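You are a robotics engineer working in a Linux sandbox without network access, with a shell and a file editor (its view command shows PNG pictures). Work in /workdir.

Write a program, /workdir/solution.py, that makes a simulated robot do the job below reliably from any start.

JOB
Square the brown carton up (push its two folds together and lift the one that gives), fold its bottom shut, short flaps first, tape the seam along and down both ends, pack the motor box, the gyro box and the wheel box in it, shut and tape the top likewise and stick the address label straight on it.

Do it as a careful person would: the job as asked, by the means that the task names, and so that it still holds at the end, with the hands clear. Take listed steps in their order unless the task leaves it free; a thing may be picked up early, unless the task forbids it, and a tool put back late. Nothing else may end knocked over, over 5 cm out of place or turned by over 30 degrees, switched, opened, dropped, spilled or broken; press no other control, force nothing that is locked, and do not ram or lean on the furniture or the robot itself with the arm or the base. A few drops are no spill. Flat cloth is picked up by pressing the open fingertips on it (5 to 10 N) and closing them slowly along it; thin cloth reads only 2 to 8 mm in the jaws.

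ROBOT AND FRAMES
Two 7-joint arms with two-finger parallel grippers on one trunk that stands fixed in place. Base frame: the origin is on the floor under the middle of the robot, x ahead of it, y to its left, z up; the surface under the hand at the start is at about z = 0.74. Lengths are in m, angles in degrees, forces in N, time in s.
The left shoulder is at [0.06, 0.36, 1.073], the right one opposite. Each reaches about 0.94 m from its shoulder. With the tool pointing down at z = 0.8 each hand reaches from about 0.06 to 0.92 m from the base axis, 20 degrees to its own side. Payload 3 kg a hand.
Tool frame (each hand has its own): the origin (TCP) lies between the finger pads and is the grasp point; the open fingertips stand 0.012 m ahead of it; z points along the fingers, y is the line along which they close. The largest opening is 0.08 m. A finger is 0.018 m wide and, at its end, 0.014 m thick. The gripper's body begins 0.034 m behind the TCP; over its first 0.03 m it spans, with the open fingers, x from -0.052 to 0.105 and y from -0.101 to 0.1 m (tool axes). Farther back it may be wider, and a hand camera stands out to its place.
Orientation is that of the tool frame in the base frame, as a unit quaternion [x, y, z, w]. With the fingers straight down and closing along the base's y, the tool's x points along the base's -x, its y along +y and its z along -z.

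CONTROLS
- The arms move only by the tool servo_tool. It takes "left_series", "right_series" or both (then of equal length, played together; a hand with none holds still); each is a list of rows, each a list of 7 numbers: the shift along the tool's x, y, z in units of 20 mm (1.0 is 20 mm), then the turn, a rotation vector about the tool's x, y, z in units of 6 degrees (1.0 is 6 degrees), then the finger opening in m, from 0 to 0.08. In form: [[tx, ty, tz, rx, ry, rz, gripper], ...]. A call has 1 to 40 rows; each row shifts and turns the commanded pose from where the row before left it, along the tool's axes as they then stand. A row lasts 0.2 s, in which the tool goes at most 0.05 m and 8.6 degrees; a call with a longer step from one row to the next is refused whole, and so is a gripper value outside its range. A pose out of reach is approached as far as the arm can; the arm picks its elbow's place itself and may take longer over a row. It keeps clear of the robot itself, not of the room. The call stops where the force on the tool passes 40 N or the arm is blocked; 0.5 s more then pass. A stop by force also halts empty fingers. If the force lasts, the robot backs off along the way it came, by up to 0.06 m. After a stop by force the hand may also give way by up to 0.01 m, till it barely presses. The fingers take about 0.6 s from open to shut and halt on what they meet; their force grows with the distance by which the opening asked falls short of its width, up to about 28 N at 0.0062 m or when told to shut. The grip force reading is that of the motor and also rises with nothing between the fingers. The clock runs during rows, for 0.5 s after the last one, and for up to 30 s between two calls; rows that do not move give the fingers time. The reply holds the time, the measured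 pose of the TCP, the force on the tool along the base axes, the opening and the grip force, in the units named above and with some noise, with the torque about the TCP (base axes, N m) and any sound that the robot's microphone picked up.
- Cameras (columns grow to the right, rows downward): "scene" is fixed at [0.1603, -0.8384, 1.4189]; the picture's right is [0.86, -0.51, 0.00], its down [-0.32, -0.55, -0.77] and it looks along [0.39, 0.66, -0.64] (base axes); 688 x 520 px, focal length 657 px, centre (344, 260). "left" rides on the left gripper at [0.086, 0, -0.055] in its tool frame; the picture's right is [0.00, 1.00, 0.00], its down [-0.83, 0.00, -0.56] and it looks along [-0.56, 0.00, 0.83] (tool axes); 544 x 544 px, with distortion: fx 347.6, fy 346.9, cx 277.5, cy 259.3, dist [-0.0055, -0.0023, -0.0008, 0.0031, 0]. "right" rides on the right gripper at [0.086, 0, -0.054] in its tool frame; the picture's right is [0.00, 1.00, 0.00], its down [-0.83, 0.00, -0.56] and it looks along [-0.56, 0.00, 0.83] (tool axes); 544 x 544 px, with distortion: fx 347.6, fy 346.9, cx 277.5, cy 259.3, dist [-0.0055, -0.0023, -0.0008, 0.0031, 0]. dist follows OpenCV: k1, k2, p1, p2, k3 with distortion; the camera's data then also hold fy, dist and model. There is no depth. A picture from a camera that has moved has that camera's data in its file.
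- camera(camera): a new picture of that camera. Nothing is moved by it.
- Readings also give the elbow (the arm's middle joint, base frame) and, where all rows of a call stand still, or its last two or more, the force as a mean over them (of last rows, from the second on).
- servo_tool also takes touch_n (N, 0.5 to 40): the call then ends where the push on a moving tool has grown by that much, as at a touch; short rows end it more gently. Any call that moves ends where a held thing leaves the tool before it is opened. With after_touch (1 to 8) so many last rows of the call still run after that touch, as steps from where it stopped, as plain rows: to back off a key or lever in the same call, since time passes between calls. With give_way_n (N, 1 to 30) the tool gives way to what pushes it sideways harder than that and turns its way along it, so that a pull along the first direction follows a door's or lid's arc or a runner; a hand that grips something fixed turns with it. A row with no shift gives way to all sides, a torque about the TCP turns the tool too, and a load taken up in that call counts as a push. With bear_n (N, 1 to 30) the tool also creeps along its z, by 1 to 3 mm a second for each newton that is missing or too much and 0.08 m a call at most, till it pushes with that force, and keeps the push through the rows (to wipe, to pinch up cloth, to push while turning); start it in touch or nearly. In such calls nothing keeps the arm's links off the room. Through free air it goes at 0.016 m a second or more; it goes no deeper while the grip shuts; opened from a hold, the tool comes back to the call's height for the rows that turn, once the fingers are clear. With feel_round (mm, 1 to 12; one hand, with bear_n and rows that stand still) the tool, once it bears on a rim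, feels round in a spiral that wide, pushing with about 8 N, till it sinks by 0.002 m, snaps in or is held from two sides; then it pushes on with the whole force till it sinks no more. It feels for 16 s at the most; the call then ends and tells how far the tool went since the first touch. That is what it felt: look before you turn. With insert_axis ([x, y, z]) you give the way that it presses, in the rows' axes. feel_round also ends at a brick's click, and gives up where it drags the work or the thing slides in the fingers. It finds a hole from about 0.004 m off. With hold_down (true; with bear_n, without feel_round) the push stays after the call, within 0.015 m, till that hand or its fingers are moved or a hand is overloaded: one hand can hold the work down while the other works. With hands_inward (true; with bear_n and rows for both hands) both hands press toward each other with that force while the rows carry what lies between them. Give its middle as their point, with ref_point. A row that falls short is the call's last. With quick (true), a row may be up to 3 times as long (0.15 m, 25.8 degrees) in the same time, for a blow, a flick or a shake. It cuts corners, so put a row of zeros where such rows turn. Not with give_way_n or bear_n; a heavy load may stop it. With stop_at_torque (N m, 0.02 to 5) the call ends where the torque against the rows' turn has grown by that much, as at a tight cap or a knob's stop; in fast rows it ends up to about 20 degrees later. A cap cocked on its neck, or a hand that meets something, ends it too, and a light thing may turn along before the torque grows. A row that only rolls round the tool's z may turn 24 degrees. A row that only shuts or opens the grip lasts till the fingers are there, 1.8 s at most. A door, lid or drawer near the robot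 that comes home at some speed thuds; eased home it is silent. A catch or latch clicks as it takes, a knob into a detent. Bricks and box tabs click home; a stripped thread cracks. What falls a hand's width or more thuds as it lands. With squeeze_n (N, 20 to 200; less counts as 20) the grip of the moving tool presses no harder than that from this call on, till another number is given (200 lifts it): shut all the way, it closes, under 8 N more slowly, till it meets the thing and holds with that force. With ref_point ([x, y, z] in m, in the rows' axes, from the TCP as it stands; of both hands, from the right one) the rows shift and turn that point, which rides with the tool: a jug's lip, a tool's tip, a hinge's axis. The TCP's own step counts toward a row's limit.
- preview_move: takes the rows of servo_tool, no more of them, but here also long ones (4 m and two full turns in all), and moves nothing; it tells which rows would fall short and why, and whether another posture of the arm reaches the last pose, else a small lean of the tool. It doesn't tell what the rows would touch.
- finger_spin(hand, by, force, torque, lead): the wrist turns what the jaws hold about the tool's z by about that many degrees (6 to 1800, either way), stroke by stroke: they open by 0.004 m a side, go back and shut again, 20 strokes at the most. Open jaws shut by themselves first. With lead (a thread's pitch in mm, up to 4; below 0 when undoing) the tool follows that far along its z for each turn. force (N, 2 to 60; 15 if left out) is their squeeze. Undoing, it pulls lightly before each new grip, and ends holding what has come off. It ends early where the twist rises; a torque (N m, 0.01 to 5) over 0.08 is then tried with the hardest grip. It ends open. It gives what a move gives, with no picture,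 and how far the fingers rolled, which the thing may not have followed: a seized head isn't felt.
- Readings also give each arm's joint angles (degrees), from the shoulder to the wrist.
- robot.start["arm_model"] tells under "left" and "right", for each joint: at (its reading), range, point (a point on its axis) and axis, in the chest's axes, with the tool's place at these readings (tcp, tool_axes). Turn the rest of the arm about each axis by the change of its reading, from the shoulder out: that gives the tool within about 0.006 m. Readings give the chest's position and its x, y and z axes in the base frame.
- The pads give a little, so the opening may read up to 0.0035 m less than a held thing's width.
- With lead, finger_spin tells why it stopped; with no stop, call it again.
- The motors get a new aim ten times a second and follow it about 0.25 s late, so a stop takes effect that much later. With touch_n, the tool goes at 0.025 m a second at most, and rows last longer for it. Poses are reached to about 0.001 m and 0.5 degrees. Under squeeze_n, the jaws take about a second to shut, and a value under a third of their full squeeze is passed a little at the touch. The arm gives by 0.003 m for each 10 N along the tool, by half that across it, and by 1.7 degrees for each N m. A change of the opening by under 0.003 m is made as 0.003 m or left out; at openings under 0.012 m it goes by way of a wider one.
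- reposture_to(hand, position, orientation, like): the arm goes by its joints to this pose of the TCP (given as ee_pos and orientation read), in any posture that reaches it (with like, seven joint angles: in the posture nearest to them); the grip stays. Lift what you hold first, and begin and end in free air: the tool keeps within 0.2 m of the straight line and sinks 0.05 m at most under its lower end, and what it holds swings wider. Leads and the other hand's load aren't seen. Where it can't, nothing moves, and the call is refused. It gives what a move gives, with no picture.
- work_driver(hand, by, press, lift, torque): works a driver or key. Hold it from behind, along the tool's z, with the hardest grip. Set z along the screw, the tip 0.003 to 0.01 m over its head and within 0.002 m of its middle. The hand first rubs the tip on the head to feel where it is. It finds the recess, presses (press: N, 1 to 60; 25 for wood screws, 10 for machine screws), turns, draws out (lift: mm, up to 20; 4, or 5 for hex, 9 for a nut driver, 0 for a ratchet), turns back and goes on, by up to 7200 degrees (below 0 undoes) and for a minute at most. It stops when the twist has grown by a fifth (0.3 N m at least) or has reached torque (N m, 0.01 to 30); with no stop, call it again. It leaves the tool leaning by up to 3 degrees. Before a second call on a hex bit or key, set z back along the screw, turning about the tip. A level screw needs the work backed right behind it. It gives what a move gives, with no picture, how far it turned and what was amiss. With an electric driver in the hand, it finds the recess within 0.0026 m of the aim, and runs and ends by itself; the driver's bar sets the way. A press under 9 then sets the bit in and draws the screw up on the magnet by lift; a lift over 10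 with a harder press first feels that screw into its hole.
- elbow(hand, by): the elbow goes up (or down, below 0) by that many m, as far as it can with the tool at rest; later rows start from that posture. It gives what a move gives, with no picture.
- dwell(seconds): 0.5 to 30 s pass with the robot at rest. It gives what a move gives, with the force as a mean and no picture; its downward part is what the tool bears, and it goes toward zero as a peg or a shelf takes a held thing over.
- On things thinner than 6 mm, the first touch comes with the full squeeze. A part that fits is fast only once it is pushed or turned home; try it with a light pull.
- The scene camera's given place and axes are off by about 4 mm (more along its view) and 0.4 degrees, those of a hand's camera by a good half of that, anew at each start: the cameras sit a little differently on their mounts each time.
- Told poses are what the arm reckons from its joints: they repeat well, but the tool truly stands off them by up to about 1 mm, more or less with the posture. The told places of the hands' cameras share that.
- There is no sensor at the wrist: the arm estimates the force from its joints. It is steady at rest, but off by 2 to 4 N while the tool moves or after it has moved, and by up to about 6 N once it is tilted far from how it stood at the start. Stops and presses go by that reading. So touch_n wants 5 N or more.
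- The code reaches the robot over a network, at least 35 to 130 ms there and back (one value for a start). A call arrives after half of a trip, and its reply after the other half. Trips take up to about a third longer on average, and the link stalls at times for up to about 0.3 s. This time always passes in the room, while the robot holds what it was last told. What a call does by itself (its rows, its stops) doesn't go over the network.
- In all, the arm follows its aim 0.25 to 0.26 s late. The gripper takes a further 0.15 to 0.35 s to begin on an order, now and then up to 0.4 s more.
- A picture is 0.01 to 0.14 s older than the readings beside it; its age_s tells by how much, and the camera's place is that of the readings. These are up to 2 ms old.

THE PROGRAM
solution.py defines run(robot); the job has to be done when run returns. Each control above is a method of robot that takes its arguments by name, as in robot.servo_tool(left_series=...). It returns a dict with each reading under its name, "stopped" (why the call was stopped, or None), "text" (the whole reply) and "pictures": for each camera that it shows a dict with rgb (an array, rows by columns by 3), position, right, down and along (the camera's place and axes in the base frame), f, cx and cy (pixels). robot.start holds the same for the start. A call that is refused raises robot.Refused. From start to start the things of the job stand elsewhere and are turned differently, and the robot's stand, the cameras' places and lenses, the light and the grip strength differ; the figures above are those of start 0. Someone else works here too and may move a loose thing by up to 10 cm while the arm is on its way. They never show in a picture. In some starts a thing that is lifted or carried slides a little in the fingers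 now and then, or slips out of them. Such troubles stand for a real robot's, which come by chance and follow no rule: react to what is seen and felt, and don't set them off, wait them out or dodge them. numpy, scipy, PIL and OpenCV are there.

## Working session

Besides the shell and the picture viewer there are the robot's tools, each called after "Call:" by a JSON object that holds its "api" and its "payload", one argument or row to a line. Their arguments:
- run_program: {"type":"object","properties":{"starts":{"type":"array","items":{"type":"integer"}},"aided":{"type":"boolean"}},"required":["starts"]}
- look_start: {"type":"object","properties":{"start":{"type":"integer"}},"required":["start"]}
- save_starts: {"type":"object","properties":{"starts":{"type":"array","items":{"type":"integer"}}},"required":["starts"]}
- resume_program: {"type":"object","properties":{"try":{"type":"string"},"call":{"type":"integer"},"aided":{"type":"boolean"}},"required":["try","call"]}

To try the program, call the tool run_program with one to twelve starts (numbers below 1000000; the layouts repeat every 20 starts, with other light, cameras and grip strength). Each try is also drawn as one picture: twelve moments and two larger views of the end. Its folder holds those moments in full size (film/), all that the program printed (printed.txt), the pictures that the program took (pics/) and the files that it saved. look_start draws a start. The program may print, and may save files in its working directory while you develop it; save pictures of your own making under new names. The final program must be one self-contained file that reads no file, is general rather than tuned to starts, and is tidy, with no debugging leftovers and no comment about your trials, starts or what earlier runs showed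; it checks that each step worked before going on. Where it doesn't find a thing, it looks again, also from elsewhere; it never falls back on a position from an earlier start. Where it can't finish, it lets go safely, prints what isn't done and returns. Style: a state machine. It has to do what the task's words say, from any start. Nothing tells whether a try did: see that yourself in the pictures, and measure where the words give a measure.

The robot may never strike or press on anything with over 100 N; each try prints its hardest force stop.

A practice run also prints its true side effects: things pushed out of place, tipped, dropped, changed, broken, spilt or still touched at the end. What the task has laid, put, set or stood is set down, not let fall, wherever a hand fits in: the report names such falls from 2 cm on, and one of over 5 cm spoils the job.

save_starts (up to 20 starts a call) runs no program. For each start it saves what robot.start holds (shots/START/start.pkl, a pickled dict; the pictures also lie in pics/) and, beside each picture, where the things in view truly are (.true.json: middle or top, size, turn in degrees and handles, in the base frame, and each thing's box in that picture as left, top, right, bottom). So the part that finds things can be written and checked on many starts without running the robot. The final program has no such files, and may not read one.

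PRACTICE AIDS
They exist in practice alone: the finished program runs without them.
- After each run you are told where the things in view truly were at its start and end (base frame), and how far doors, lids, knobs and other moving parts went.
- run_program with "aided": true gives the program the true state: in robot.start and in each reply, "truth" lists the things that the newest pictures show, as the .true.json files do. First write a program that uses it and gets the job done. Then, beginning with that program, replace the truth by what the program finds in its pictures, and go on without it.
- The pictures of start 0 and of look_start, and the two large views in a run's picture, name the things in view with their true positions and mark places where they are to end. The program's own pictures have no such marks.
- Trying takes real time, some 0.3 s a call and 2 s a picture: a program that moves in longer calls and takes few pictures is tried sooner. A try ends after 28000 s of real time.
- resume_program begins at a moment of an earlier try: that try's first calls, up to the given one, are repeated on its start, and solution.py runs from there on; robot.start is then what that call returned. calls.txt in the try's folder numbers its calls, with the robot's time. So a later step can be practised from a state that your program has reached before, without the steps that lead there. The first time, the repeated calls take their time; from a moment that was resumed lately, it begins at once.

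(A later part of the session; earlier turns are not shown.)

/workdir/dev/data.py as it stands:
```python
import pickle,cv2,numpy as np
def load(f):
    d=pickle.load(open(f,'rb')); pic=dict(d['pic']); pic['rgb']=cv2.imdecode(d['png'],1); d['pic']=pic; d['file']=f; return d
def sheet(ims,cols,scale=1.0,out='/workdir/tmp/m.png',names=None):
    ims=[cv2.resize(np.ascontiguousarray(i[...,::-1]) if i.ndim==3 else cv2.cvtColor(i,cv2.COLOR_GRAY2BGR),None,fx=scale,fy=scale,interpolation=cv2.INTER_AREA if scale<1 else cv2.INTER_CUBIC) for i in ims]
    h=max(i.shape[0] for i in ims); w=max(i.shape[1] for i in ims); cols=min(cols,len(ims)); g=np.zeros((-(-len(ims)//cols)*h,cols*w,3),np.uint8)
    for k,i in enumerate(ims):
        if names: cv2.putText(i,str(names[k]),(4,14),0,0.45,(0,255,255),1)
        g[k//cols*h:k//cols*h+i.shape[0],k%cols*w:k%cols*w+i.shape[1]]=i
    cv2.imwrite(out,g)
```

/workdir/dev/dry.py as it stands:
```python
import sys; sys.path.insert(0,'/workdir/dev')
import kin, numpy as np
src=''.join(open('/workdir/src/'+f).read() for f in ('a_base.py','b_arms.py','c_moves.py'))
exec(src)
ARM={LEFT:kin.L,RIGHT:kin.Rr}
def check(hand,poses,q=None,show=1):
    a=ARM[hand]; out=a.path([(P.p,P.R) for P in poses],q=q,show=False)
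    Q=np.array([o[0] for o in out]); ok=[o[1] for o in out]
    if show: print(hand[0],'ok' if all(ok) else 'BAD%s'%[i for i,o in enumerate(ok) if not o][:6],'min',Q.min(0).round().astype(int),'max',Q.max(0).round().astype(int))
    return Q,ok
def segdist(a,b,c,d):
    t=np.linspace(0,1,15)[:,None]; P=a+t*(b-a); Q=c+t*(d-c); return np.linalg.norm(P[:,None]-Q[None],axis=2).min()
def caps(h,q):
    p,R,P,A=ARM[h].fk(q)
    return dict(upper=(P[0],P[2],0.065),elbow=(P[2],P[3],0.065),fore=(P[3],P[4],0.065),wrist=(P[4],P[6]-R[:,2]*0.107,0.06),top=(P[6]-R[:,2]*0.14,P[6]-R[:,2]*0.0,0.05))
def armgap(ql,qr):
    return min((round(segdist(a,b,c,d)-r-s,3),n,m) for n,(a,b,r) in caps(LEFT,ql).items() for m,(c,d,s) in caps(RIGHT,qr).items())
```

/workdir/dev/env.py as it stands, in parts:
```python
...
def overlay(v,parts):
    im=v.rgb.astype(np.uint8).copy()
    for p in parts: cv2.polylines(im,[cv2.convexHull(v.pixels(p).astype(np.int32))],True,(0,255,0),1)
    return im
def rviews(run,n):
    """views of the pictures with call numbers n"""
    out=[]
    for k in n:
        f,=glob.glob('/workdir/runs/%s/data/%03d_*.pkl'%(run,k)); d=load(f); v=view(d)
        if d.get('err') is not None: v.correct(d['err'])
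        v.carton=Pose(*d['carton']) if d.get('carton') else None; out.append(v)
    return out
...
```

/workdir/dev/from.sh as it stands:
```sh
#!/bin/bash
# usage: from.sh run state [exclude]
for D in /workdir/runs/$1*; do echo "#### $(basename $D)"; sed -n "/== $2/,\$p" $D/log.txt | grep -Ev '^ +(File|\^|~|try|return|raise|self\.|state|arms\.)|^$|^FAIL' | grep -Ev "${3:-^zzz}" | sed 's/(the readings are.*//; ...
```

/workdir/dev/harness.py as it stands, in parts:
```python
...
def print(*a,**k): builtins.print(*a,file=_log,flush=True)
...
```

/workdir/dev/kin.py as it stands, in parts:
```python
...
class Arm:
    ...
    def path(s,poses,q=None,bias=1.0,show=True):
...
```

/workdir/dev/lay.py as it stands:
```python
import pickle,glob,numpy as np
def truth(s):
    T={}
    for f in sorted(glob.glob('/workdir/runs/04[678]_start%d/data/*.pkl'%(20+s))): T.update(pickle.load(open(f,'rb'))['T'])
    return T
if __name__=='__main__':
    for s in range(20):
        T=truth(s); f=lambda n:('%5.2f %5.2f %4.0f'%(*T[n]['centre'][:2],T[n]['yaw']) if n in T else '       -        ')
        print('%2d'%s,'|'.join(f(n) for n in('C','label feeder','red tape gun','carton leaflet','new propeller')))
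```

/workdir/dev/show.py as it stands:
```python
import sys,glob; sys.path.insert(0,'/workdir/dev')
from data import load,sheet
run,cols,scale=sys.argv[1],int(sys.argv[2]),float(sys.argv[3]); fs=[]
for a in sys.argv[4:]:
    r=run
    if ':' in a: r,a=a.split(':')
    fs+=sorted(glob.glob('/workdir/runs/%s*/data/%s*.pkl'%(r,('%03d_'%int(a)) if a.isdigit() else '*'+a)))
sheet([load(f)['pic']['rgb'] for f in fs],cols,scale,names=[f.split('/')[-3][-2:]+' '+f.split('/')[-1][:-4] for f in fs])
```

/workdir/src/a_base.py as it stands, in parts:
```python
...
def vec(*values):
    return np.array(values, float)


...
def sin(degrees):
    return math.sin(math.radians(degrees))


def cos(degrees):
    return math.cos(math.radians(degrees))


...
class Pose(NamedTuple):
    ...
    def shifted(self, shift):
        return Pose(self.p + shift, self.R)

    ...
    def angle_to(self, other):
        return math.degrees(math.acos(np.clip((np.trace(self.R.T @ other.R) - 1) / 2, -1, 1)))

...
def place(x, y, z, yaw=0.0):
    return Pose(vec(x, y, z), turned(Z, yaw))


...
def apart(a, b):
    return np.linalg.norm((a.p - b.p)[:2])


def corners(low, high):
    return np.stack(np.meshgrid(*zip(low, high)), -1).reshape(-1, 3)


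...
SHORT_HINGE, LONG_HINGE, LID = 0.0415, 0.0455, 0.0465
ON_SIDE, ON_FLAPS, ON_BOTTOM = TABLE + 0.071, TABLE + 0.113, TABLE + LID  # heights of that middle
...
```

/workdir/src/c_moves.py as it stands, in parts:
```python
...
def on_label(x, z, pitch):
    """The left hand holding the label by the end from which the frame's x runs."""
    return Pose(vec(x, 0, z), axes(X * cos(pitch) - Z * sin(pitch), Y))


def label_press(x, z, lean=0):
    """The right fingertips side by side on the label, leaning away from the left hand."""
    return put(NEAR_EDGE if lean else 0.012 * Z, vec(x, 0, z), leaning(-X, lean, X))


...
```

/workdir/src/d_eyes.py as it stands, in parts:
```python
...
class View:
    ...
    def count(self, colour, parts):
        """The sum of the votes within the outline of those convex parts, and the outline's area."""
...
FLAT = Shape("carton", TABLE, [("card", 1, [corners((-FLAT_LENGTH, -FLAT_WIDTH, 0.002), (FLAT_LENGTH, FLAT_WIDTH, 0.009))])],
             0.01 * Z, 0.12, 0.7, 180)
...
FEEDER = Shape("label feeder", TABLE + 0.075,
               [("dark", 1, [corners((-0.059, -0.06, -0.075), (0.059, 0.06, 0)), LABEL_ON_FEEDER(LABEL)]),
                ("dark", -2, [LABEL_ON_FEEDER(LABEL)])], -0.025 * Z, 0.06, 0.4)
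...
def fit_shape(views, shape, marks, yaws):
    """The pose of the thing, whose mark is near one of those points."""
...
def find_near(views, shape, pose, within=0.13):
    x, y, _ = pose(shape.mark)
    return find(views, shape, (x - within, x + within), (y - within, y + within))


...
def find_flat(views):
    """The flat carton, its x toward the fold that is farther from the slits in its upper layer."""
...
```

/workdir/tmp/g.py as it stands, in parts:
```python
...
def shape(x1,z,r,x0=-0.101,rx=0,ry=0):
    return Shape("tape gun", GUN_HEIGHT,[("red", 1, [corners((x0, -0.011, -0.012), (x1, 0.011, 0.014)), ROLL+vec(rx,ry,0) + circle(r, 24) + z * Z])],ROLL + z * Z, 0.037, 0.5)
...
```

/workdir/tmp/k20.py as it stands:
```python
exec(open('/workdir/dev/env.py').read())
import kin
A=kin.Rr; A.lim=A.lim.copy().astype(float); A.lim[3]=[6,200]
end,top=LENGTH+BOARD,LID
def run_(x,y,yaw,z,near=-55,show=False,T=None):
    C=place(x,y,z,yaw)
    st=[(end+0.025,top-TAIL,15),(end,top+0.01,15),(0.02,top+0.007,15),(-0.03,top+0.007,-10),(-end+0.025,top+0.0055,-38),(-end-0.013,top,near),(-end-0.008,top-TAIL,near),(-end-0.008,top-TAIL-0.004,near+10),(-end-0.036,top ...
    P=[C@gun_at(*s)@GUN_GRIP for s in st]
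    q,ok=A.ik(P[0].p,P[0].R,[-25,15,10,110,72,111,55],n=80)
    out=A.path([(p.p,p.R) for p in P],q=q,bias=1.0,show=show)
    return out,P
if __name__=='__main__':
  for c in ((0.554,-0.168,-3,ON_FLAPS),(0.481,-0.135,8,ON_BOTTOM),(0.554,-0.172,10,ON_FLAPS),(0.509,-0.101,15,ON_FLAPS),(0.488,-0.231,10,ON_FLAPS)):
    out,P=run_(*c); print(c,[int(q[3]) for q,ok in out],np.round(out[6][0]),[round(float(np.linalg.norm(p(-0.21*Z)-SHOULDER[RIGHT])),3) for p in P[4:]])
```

```bash
cd /workdir; dev/from.sh 076_start42 hold_shut 'SOUND.*snap|^ +[lr] \[' | cut -c1-220; dev/from.sh 076_start43 hold_shut 'SOUND.*snap' | cut -c1-260
```

```text
#### 076_start42
== hold_shut call 138 t=281
   143 carton at 0.515 -0.101 18 flaps 52 76 50 54 (94 95 51 51) err  -1.0  -1.0   0.9 sh 87.1 q0.91
   150 carton at 0.514 -0.100 17 flaps 90 90 90 90 (93 94 90 90) err  -2.3   1.3  -0.0 sh 87.1 q0.92
== take_gun call 151 t=307
   154 tape gun at 0.523 -0.425 18  q0.92
   157 tape gun at 0.523 -0.426 18 err   1.8  -0.2   0.1 q0.93
== tape call 161 t=323
   roller skew 3 shift 6.6 slid 0.0 gap 22.1
== put_gun_back call 189 t=378
== check_tape call 200 t=398
   205 carton at 0.518 -0.101 18 flaps 90 90 90 90 (93 91 90 90) err  -0.6  -1.1  -0.0 sh 87.1 q0.95
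   210 taped True
== turn_over call 211 t=410
== splay call 226 t=455
   231 carton at 0.489 -0.210 10 flaps 0 0 0 0 (-0 -0 -0 1) err  -0.2   0.1   0.6 sh 87.2 q0.97
== pack call 238 t=487
   243 carton at 0.488 -0.211 11 flaps -2 0 -47 -47 (-0 -0 -48 -48) err  -0.8  -1.0   1.5 sh 87.1 q0.96
   247 motor box at 0.448 0.088 34 err   1.8  -1.4   1.1 q0.75
   250 motor box at 0.445 0.087 33 err  -1.7  -0.2  -0.0 q0.94
   in hand motor box [-0.6  0.   0.4] 0.7 q0.50 true [ 1.8 -0.1 -0.7] tilt 0
   give [ 1.6 -2.2  8. ] [-0.7, -1.1, 15.4]
== pack call 262 t=526
   267 carton at 0.488 -0.211 11 flaps -2 0 -47 -47 (-0 -0 -48 -48) err  -1.2  -1.1   1.7 sh 87.1 q0.84
   271 gyro box at 0.458 0.209 89 err  -0.6  -2.5   0.6 q0.76
   274 gyro box at 0.455 0.209 87 err  -1.3   0.2  -0.6 q0.95
   in hand gyro box [-0.8  0.   1. ] 0.8 q0.47 true [1.5 0.3 0.7] tilt 0
   give [ 2.1 -0.8  2.7] [0.0, -1.8, 6.2]
== pack call 286 t=566
   291 carton at 0.488 -0.212 11 flaps -2 0 -47 -47 (-0 -0 -48 -48) err  -1.2  -1.1   1.5 sh 87.1 q0.80
   295 wheel box at 0.646 0.141 133 err  -1.0  -1.6   0.5 q0.91
   298 wheel box at 0.645 0.140 132 err  -1.2   0.1   0.1 q0.99
   in hand wheel box [-1.3  0.   2.7] 3.1 q0.47 true [ 1.  -0.5  0. ] tilt 0
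   give [ 2.9 -2.9  8.3] [-0.9, -0.1, 15.6]
== fold_short_flaps call 310 t=603
   315 carton at 0.488 -0.212 10 flaps -2 0 -47 -47 (-0 -0 -48 -48) err  -1.3  -0.9   0.4 sh 87.1 q0.73
== fold_long_flaps call 326 t=646
   331 carton at 0.503 -0.208 9 flaps 60 60 -47 -49 (57 61 -48 -48) err  -1.1  -0.2  -0.1 sh 87.1 q0.80
== hold_shut call 342 t=694
   347 carton at 0.504 -0.209 10 flaps 50 78 52 52 (88 88 50 50) err  -1.4  -1.4   0.8 sh 88.4 q0.91
   354 carton at 0.503 -0.208 9 flaps 90 90 90 90 (90 90 90 90) err  -2.3   0.1   0.3 sh 88.4 q0.91
== take_gun call 355 t=722
   358 tape gun at 0.524 -0.426 19  q0.91
   361 tape gun at 0.525 -0.427 19 err   1.9  -0.9   0.6 q0.93
== tape call 365 t=737
   roller skew 6 shift 6.1 slid 1.4 gap 22.1
== put_gun_back call 392 t=793
   in hand red [-0.  -0.7 -1. ] 1.7 q0.80 
== check_tape call 403 t=818
   408 carton at 0.505 -0.209 10 flaps 90 90 90 90 (90 90 90 90) err  -1.0  -0.9   0.3 sh 88.5 q0.95
   413 taped True
== take_label call 414 t=831
   418 label feeder at 0.737 0.001 -12 err   1.3  -0.2  -0.3 q0.86
== stick_label call 428 t=856
   NOTE 440 ['left hand out of reach, : row 3 (row 3: the arm would meet the other arm; short by 0.013 m and 0.0 degrees)']
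stick_label: the robot refused: it found no way there; nothing moved
  444 t=883  l[0.381 -0.199 1.027] F[-1 -3 -1] g8.6 j4=107| r[0.527 -0.171 0.878] F[-2 -2 -0] g20.3 j4=108|  btf=90 ftf=90.2 lbf=89.7 ltf=89.9 lw=88.5 rtf=89.9 | C [0.492
end 444 883.2 not done: ['stick the label on']
#### 076_start43
== hold_shut call 140 t=289
   145 carton at 0.518 -0.207 11 flaps 54 74 54 54 (93 92 52 52) err   2.4   2.1   1.2 sh 87.2 q0.91
   152 carton at 0.516 -0.204 11 flaps 90 90 90 90 (93 92 90 90) err   0.8   4.4  -0.2 sh 87.1 q0.92
== take_gun call 153 t=316
   156 tape gun at 0.385 -0.508 -7  q0.95
   159 tape gun at 0.384 -0.509 -7 err   1.3   1.0   0.0 q0.90
== tape call 163 t=331
   roller skew 4 shift 3.8 slid 1.4 gap 21.8
== put_gun_back call 190 t=385
== check_tape call 201 t=407
   206 carton at 0.519 -0.205 12 flaps 90 90 90 90 (93 92 90 90) err   2.5   2.4   0.1 sh 87.2 q0.96
   211 taped True
== turn_over call 212 t=419
== splay call 227 t=464
   232 carton at 0.507 -0.267 15 flaps 0 -2 0 2 (-0 -0 0 0) err   3.1   1.8   0.3 sh 87.1 q0.96
== pack call 239 t=496
   244 carton at 0.505 -0.265 16 flaps -2 -4 -47 -49 (-0 -0 -48 -48) err   1.8   2.2   1.0 sh 87.1 q0.95
   248 motor box at 0.347 -0.014 5 err  -1.9   0.3  -0.4 q0.33
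   251 motor box at 0.350 -0.013 5 err   1.5   0.4   0.0 q0.91
   in hand motor box [-2.4  0.   0.2] 0.2 q0.56 true [-2.   0.  -0.6] tilt 0
   give [ 3.  -2.3  8.3] [0.6, -1.4, 12.3]
== pack call 263 t=537
   268 carton at 0.505 -0.264 15 flaps -2 -2 -47 -51 (-0 -0 -48 -48) err   2.1   3.4   0.4 sh 87.1 q0.83
   272 gyro box at 0.349 0.104 143 err  -1.1  -1.4   0.6 q0.89
   275 gyro box at 0.351 0.105 142 err  -0.7   0.4   0.1 q0.96
   in hand gyro box [-2.5  0.   0.6] 0.6 q0.45 true [-1.6  0.1 -0.7] tilt 0
   give [ 0.9 -1.4  3.2] [-2.4, -1.0, 7.2]
== pack call 287 t=575
   292 carton at 0.505 -0.264 16 flaps -2 -2 -47 -51 (-0 -0 -48 -48) err   2.0   3.2   0.5 sh 87.1 q0.79
   297 wheel box at 0.458 0.069 86 err   0.0   0.8   1.3 q0.89
   300 wheel box at 0.460 0.070 85 err   1.2  -1.0   0.3 q0.98
   in hand wheel box [-2.6  0.   1.5] 2.7 q0.57 true [-0.8  0.2  0.1] tilt 0
   give [ 1.2 -1.7  8.7] [-2.7, -0.2, 14.3]
== fold_short_flaps call 312 t=616
   317 carton at 0.505 -0.264 16 flaps 0 -2 -47 -51 (-0 -0 -48 -48) err   2.6   2.6   0.7 sh 87.1 q0.72
== fold_long_flaps call 328 t=657
   333 carton at 0.506 -0.263 15 flaps 60 60 -47 -51 (60 58 -48 -48) err   2.5   3.5   0.6 sh 87.1 q0.79
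   NOTE 339 ['left hand out of reach, : row 4 (row 4: the arm would meet the other arm; short by 0.014 m and 0.0 degrees)']
fold_long_flaps: the left hand fell short
  342 t=686  l[0.497 -0.224 0.878] F[-3 -1 -2] g79.6 j4=92| r[0.535 -0.300 0.872] F[0 -3 3] g80.0 j4=136|  bbf=90 btf=51.9 fbf=90.2 ftf=-48.1 ltf=84.6 lw=87.1 rbf=89.9 rt
      l [ 25  45  33  92 -27  39  -8] elbow [0.29 0.2  1.25]
      r [   1   12    2  136   32   42 -129] elbow [ 0.2  -0.36  1.37]
end 342 686.1 not done: ['fold the top shut', 'tape the top', 'stick the label on']
```

View /workdir/runs/076_start42/film.png

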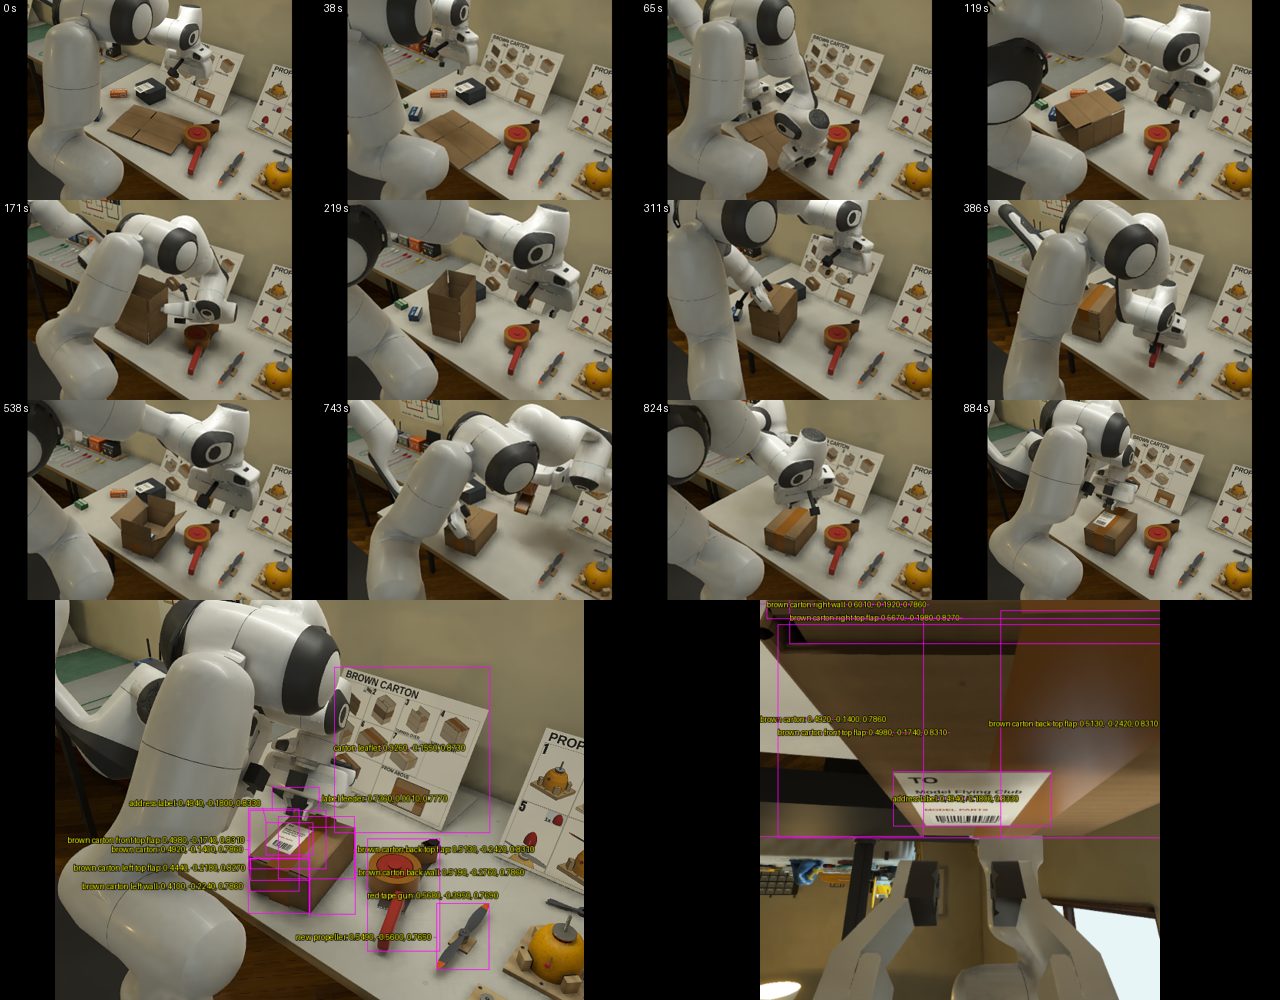

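```bash
cd /workdir; tail -5 runs/076_start42/log.txt | cut -c1-150; cat dev/kin.py; cat tmp/k21.py | head -40; cat dev/scene.py
```

```text
stick_label: the robot refused: it found no way there; nothing moved
  444 t=883  l[0.381 -0.199 1.027] F[-1 -3 -1] g8.6 j4=107| r[0.527 -0.171 0.878] F[-2 -2 -0] g20.3 j4=108|  btf=90 ftf=90.2 lbf=89.7 ltf=89.9 lw=88.5
      l [ 54  18  16 107 -51  60  18] elbow [0.14 0.21 1.35]
      r [   2   29   19  108   -3   79 -167] elbow [ 0.28 -0.32  1.31]
end 444 883.2 not done: ['stick the label on']
import pickle,numpy as np,math
from scipy.spatial.transform import Rotation as Rot
np.set_printoptions(suppress=True,precision=3,linewidth=200)
_M=pickle.load(open('/workdir/shots/0/start.pkl','rb'))['arm_model']
CH=np.array([0,0,1.073])
def V(*a): return np.array(a,float)
def unit(v): v=np.asarray(v,float); return v/np.linalg.norm(v)
def rod(a,t):
    K=np.array([[0,-a[2],a[1]],[a[2],0,-a[0]],[-a[1],a[0],0]]); return np.eye(3)+math.sin(t)*K+(1-math.cos(t))*K@K
def rot(a,d): return rod(unit(a),math.radians(d))
def frame(z, x=None, y=None):
    z=unit(z)
    if x is not None:
        x=np.asarray(x,float); x=unit(x-z*(x@z)); y=np.cross(z,x)
    else:
        y=np.asarray(y,float); y=unit(y-z*(y@z)); x=np.cross(y,z)
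    return np.column_stack([x,y,z])
X,Y,Z=np.eye(3); DOWN=frame(-Z,x=-X)
class Arm:
    def __init__(s,h):
        m=_M[h]; s.at=np.array(m['at']); s.lim=np.array(m['range']); s.P=np.array(m['point'])+CH; s.A=np.array([unit(a) for a in m['axis']])
        s.tcp=np.array(m['tcp'])+CH; s.R=Rot.from_matrix(np.array(m['tool_axes']).T).as_matrix(); s.h=h
        s.home=V(10,0,0,130,0,55,10)
    def fk(s,q):
        R=np.eye(3); t=np.zeros(3); P=[];A=[]
        for i in range(7):
            P.append(R@s.P[i]+t); A.append(R@s.A[i])
            r=rod(s.A[i],math.radians(q[i]-s.at[i])); t=R@(s.P[i]-r@s.P[i])+t; R=R@r
        return R@s.tcp+t,R@s.R,np.array(P),np.array(A)
    def ik(s,p,R,q,n=60,bias=0.0):
        q=np.array(q,float)
        for it in range(n):
            pp,RR,P,A=s.fk(q); e=np.r_[p-pp,0.2*Rot.from_matrix(R@RR.T).as_rotvec()]
            if np.linalg.norm(e)<2e-4 and (bias==0 or it>25): return q,True
            J=np.vstack([np.cross(A,pp-P).T,0.2*A.T]); Ji=J.T@np.linalg.inv(J@J.T+1e-4*np.eye(6))
            dq=np.degrees(Ji@e)
            if bias:
                mid=s.lim.mean(1); half=(s.lim[:,1]-s.lim[:,0])/2; u=(q-mid)/half
                dq+=(np.eye(7)-Ji@J)@(-bias*(u**5*60+ (q-s.home)/half*np.array([1,.3,2,.3,.3,.3,0])*3)) *(it<22)
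            dq*=min(1,15/max(1e-9,abs(dq).max())); q=np.clip(q+dq,s.lim[:,0]+1,s.lim[:,1]-1)
        return q,np.linalg.norm(e)<1e-3
    def margin(s,q): return np.minimum(q-s.lim[:,0],s.lim[:,1]-q).min()
    def path(s,poses,q=None,bias=1.0,show=True):
        q=s.home if q is None else q; out=[]; p0,R0=s.fk(q)[:2]
        for p,R in poses:
            w=Rot.from_matrix(R0.T@R).as_rotvec(); n=int(max(np.linalg.norm(p-p0)/0.04,np.degrees(np.linalg.norm(w))/10))+1; good=True
            for k in range(1,n+1):
                q,ok=s.ik(p0+(p-p0)*k/n,R0@Rot.from_rotvec(w*k/n).as_matrix(),q,bias=bias); good&=ok
            p0,R0=p,R; out.append((q,ok))
            if show:
                P=s.fk(q)[2]; print(s.h[0],'ok ' if good else ('end' if ok else 'BAD'),np.round(q).astype(int),'m%3d'%s.margin(q),'elb',P[3].round(2),'wr',P[4].round(2))
        return out
    def capsules(s,q):
        p,R,P,A=s.fk(q)
        return [(P[0],P[2],0.065),(P[2],P[3],0.065),(P[3],P[4],0.065),(P[4],P[6]-R[:,2]*0.107,0.06),(P[6]-R[:,2]*0.14,P[6]-R[:,2]*0.03,0.05)]
L=Arm('left'); Rr=Arm('right')
exec(open('/workdir/tmp/k20.py').read().split("if __name__")[0])
A.lim[3]=[6,174]
def dist(x,y,yaw,z,st): return np.linalg.norm((place(x,y,z,yaw)@gun_at(*st)@GUN_GRIP)(-0.21*Z)-SHOULDER[RIGHT])
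for z in (ON_FLAPS,ON_BOTTOM):
  print('z',z,' min yaw(0.28) / handy / max yaw')
  for x in (0.58,0.55,0.52,0.49,0.46):
    row=[]
    for y in (-0.05,-0.11,-0.17,-0.23,-0.29):
        lo=min([w for w in range(-15,45) if dist(x,y,w,z,(-end-0.013,top,-55))>0.28] or [99])
        hi=None
        for w in range(40,-10,-4):
            P=place(x,y,z,w)@gun_at(end+0.03,top-TAIL,15)@GUN_GRIP; q,ok=A.ik(P.p,P.R,[-25,25,10,90,72,111,55],n=80,bias=1.0)
            if ok and A.margin(q)>6 and q[3]>30: hi=w; break
        row.append('%3d/%3d/%3s'%(lo,16-115*(x-.52)+55*(y+.17)-180*(y+.17)**2,hi))
    print(x,*row,sep='   ')
import sys; sys.path.insert(0,'/workdir/dev')
from lay import truth
LEAF={0:0.69,2:0.82,4:0.88,5:0.82,6:0.777}
def scene(s):
    T=truth(s); d={}
    C=T['C']; d['flat']=place(*C['centre'][:2],TABLE,C['yaw'])@place(0.066,0,0)
    G=T['red tape gun']; d['gun']=place(*G['centre'][:2],GUN_HEIGHT,G['yaw'])@place(-0.0523,-0.0173,0)
    d['boxes']={n:place(*T[n]['centre'],T[n]['yaw']) for n in BOXES}
    L=T['address label']; d['label']=place(*L['centre'][:2],0.815,L['yaw']+90)
    P=T.get('new propeller'); d['front']=P['centre'][0]-0.2 if P else 0.40; d['left']=P['centre'][1]+0.815 if P else 0.2
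    d['leaf']=T['carton leaflet']['centre'][0]-0.0965 if 'carton leaflet' in T else LEAF[s]
    return d
```

```bash
cd /workdir; python3 dev/show.py 076_start42 4 0.7 'label_left'
```

```text
(no output)
```

View /workdir/tmp/m.png

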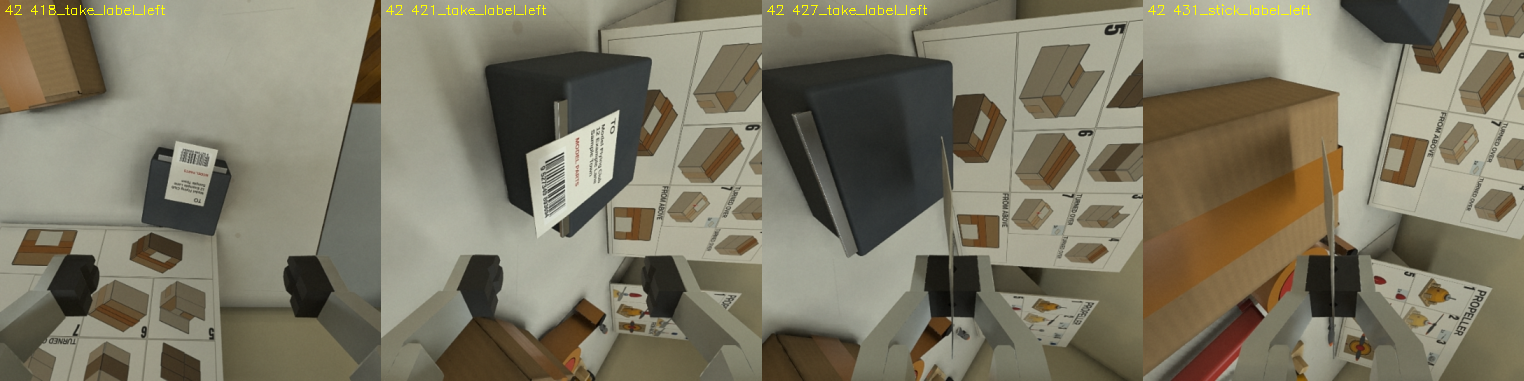

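```bash
cd /workdir; cat > tmp/k22.py <<'E'
exec(open('/workdir/dev/dry.py').read())
for a in ARM.values(): a.lim[3]=[6,174]
print(armgap([25,45,33,92,-27,39,-8],[1,12,2,136,32,42,-129]))
print(armgap([54,18,16,107,-51,60,18],[2,29,19,108,-3,79,-167]))
def solve(h,poses,q,bias=0.3):
    out=ARM[h].path([(P.p,P.R) for P in poses],q=np.array(q,float),bias=bias,show=False); return [o[0] for o in out],all(o[1] for o in out)
if __name__=='__main__':
  for b in ((0.505,-0.209,10),(0.46,-0.25,19),(0.505,-0.27,15),(0.56,-0.28,4),(0.48,-0.1,22),(0.57,-0.1,12)):
    C=place(*b[:2],ON_BOTTOM,b[2]); spot=C@place(0,0.032,LID)
    ql,ok=solve(LEFT,[spot@on_label(*s) for s in ((-0.011,0.15,42),(-0.0314,0.021,52),(-0.07,0.03,52))]+[(spot@on_label(-0.07,0.05,52)).shifted(0.15*Y)],[54,18,16,107,-51,60,18])
    for nm,q0,turn in (('park',[2,29,19,108,-3,79,-167],0),('out',[-38,36,58,96,-15,80,-160],0),('park',[2,29,19,108,-3,79,-167],-25),('park',[2,29,19,108,-3,79,-167],-40)):
        P=spot@place(0.03,0,0,turn)@label_press(0,0,35)
        qr,okr=solve(RIGHT,[P],q0)
        hl=(spot@on_label(-0.0314,0.021,52)); 
        print(b,nm,turn,ok,okr,np.round(qr[0]).astype(int),[armgap(q,qr[0]) for q in ql[1:3]])
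E
OMP_NUM_THREADS=1 python3 tmp/k22.py
```

```text
(np.float64(0.03), 'wrist', 'fore')
(np.float64(0.016), 'wrist', 'fore')
(0.505, -0.209, 10) park 0 True True [  -7   35   29  108   -9   76 -162] [(np.float64(0.068), 'wrist', 'fore'), (np.float64(0.086), 'wrist', 'fore')]
(0.505, -0.209, 10) out 0 True True [ -27   47   53  106  -26   81 -150] [(np.float64(0.08), 'top', 'top'), (np.float64(0.101), 'wrist', 'fore')]
(0.505, -0.209, 10) park -25 True True [ -15   33   33  113    1   69 -147] [(np.float64(0.074), 'wrist', 'fore'), (np.float64(0.093), 'wrist', 'fore')]
(0.505, -0.209, 10) park -40 True True [ -19   31   34  118    8   62 -140] [(np.float64(0.07), 'wrist', 'fore'), (np.float64(0.089), 'wrist', 'fore')]
(0.46, -0.25, 19) park 0 True True [ -20   30   41  121  -18   73 -165] [(np.float64(0.061), 'fore', 'fore'), (np.float64(0.075), 'top', 'upper')]
(0.46, -0.25, 19) out 0 True True [ -39   45   62  119  -34   81 -152] [(np.float64(0.076), 'wrist', 'fore'), (np.float64(0.075), 'top', 'upper')]
(0.46, -0.25, 19) park -25 True True [ -16   26   32  124    0   67 -157] [(np.float64(0.066), 'fore', 'fore'), (np.float64(0.076), 'top', 'upper')]
(0.46, -0.25, 19) park -40 True True [ -23   25   36  127    6   62 -149] [(np.float64(0.063), 'wrist', 'fore'), (np.float64(0.078), 'top', 'upper')]
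(0.505, -0.27, 15) park 0 True True [ -21   36   40  112  -19   77 -165] [(np.float64(0.062), 'wrist', 'fore'), (np.float64(0.078), 'wrist', 'fore')]
(0.505, -0.27, 15) out 0 True True [ -36   47   58  110  -33   84 -154] [(np.float64(0.065), 'wrist', 'fore'), (np.float64(0.082), 'wrist', 'fore')]
(0.505, -0.27, 15) park -25 True True [ -23   32   36  115   -5   71 -153] [(np.float64(0.063), 'wrist', 'fore'), (np.float64(0.08), 'wrist', 'fore')]
(0.505, -0.27, 15) park -40 True True [ -24   30   34  119    4   65 -147] [(np.float64(0.059), 'wrist', 'fore'), (np.float64(0.076), 'wrist', 'fore')]
(0.56, -0.28, 4) park 0 True True [ -23   44   40   98  -19   83 -159] [(np.float64(0.058), 'wrist', 'fore'), (np.float64(0.074), 'wrist', 'fore')]
(0.56, -0.28, 4) out 0 True True [ -30   50   50   97  -27   86 -153] [(np.float64(0.062), 'wrist', 'fore'), (np.float64(0.078), 'wrist', 'fore')]
(0.56, -0.28, 4) park -25 True True [ -23   39   34  103   -3   74 -147] [(np.float64(0.062), 'wrist', 'fore'), (np.float64(0.078), 'wrist', 'fore')]
(0.56, -0.28, 4) park -40 True True [ -23   36   31  108    6   67 -141] [(np.float64(0.06), 'wrist', 'fore'), (np.float64(0.076), 'wrist', 'fore')]
(0.48, -0.1, 22) park 0 True True [  -7   46   46  101  -22   82 -153] [(np.float64(0.069), 'fore', 'fore'), (np.float64(0.086), 'fore', 'fore')]
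(0.48, -0.1, 22) out 0 True True [ -11   50   52  100  -26   84 -149] [(np.float64(0.074), 'wrist', 'fore'), (np.float64(0.093), 'fore', 'fore')]
(0.48, -0.1, 22) park -25 True True [  -6   39   38  107   -4   71 -143] [(np.float64(0.074), 'wrist', 'fore'), (np.float64(0.092), 'wrist', 'fore')]
(0.48, -0.1, 22) park -40 True True [  -5   35   35  112    6   63 -137] [(np.float64(0.069), 'wrist', 'fore'), (np.float64(0.087), 'wrist', 'fore')]
(0.57, -0.1, 12) park 0 True True [   0   55   37   77  -18   90 -153] [(np.float64(0.053), 'wrist', 'fore'), (np.float64(0.067), 'wrist', 'fore')]
(0.57, -0.1, 12) out 0 True True [  -2   57   41   77  -21   91 -151] [(np.float64(0.055), 'wrist', 'fore'), (np.float64(0.07), 'wrist', 'fore')]
(0.57, -0.1, 12) park -25 True True [  -1   49   31   86   -1   78 -140] [(np.float64(0.065), 'wrist', 'fore'), (np.float64(0.081), 'wrist', 'fore')]
(0.57, -0.1, 12) park -40 True True [  -2   44   28   94    8   69 -133] [(np.float64(0.065), 'wrist', 'fore'), (np.float64(0.081), 'wrist', 'fore')]
```

```bash
cd /workdir; cat > tmp/g4.py <<'E'
exec(open('/workdir/dev/env.py').read())
rng=np.random.default_rng(0)
def test(vs,shape,P):
    out=[]
    for d in (0,0.02,0.02,0.04,0.08):
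        a=rng.uniform(0,360); G=P.shifted(d*vec(cos(a),sin(a),0))
        try: F=fit_shape(vs,shape,[G(shape.mark)],[G.yaw]); out.append('%4.0f/%4.1f'%(1e3*apart(F,G),F.angle_to(G)))
        except Unseen: out.append('unseen')
    return out
ims=[]
for run in ('076_start42','076_start43','074_start40','074_start44'):
    fs=sorted(glob.glob('runs/%s/data/*.pkl'%run)); num=lambda pat:[int(f.split('/')[-1][:3]) for f in fs if pat in f]
    cks=sorted(glob.glob('runs/%s/ck_*'%run))
    for n in num('place_flat'):
        v,=rviews(run,[n])
        if v.eye.p[2]<0.95:
            t=[u for u in rviews(run,[m for m in num('place_flat') if m<n])][-1]; P=find_flat([t]); print(run,n,'hover',test([v],FLAT,P)); ims.append(overlay(v,[P(FLAT.layers[0][2][0])]))
    vs=rviews(run,num('square_up')); P=find_flat(rviews(run,num('place_flat')[-1:])); print(run,'square',test(vs,FLAT,P)); ims+=[overlay(v,[P(FLAT.layers[0][2][0])]) for v in vs]
v0,v,v2=rviews('076_start42',[418,421,427]); P=find_near([v0],FEEDER,place(0.73,0,0.815,-12)); print('feeder',test([v],FEEDER,P))
reg=P(corners((-0.045,-0.025,0),(0,0.025,0)))
for u in (v,v2): print([u.count(c,[reg]) for c in ('white','dark')])
sheet(ims[:6],6,0.45)
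E
OMP_NUM_THREADS=1 python3 tmp/g4.py
```

```text
076_start42 21 hover ['   8/ 3.0', '  11/ 3.3', '  15/ 3.2', '  34/ 3.3', '  49/ 3.3']
076_start42 32 hover ['  13/ 4.0', '  26/ 4.1', '  11/ 4.1', '  47/ 4.1', '  82/ 3.9']
076_start42 square ['   4/ 0.2', '  21/ 0.1', '  18/ 0.2', '  41/ 0.1', '  77/ 0.2']
076_start43 32 hover ['  10/ 3.0', '  15/ 0.4', '  33/ 2.7', '  48/ 0.8', '  92/ 2.7']
076_start43 square ['   2/ 0.9', '  21/ 1.1', '  18/ 0.8', '  39/ 1.0', '  79/ 1.1']
074_start40 24 hover ['   7/ 4.3', '  13/ 3.8', '  15/ 3.3', '  29/ 4.4', '  61/ 3.7']
074_start40 33 hover ['   8/ 2.0', '  26/ 0.9', '  19/ 0.4', '  20/ 0.6', '  92/ 0.6']
074_start40 square ['   3/ 0.5', '  17/ 0.5', '  22/ 0.3', '  43/ 0.5', '  79/ 0.8']
074_start44 24 hover ['   7/ 1.7', '  26/ 1.8', '  25/ 1.7', '  46/ 2.0', '  87/ 1.8']
074_start44 square ['   2/ 0.6', '  21/ 0.6', '  21/ 0.6', '  38/ 0.6', '  79/ 0.5']
feeder ['   2/ 0.2', '  21/ 0.2', '  21/ 0.2', '  41/ 0.2', '  74/80.6']
[(4084.785021007061, 4356), (-4356.0, 4356)]
[(-8221.0, 8221), (8221.0, 8221)]
```

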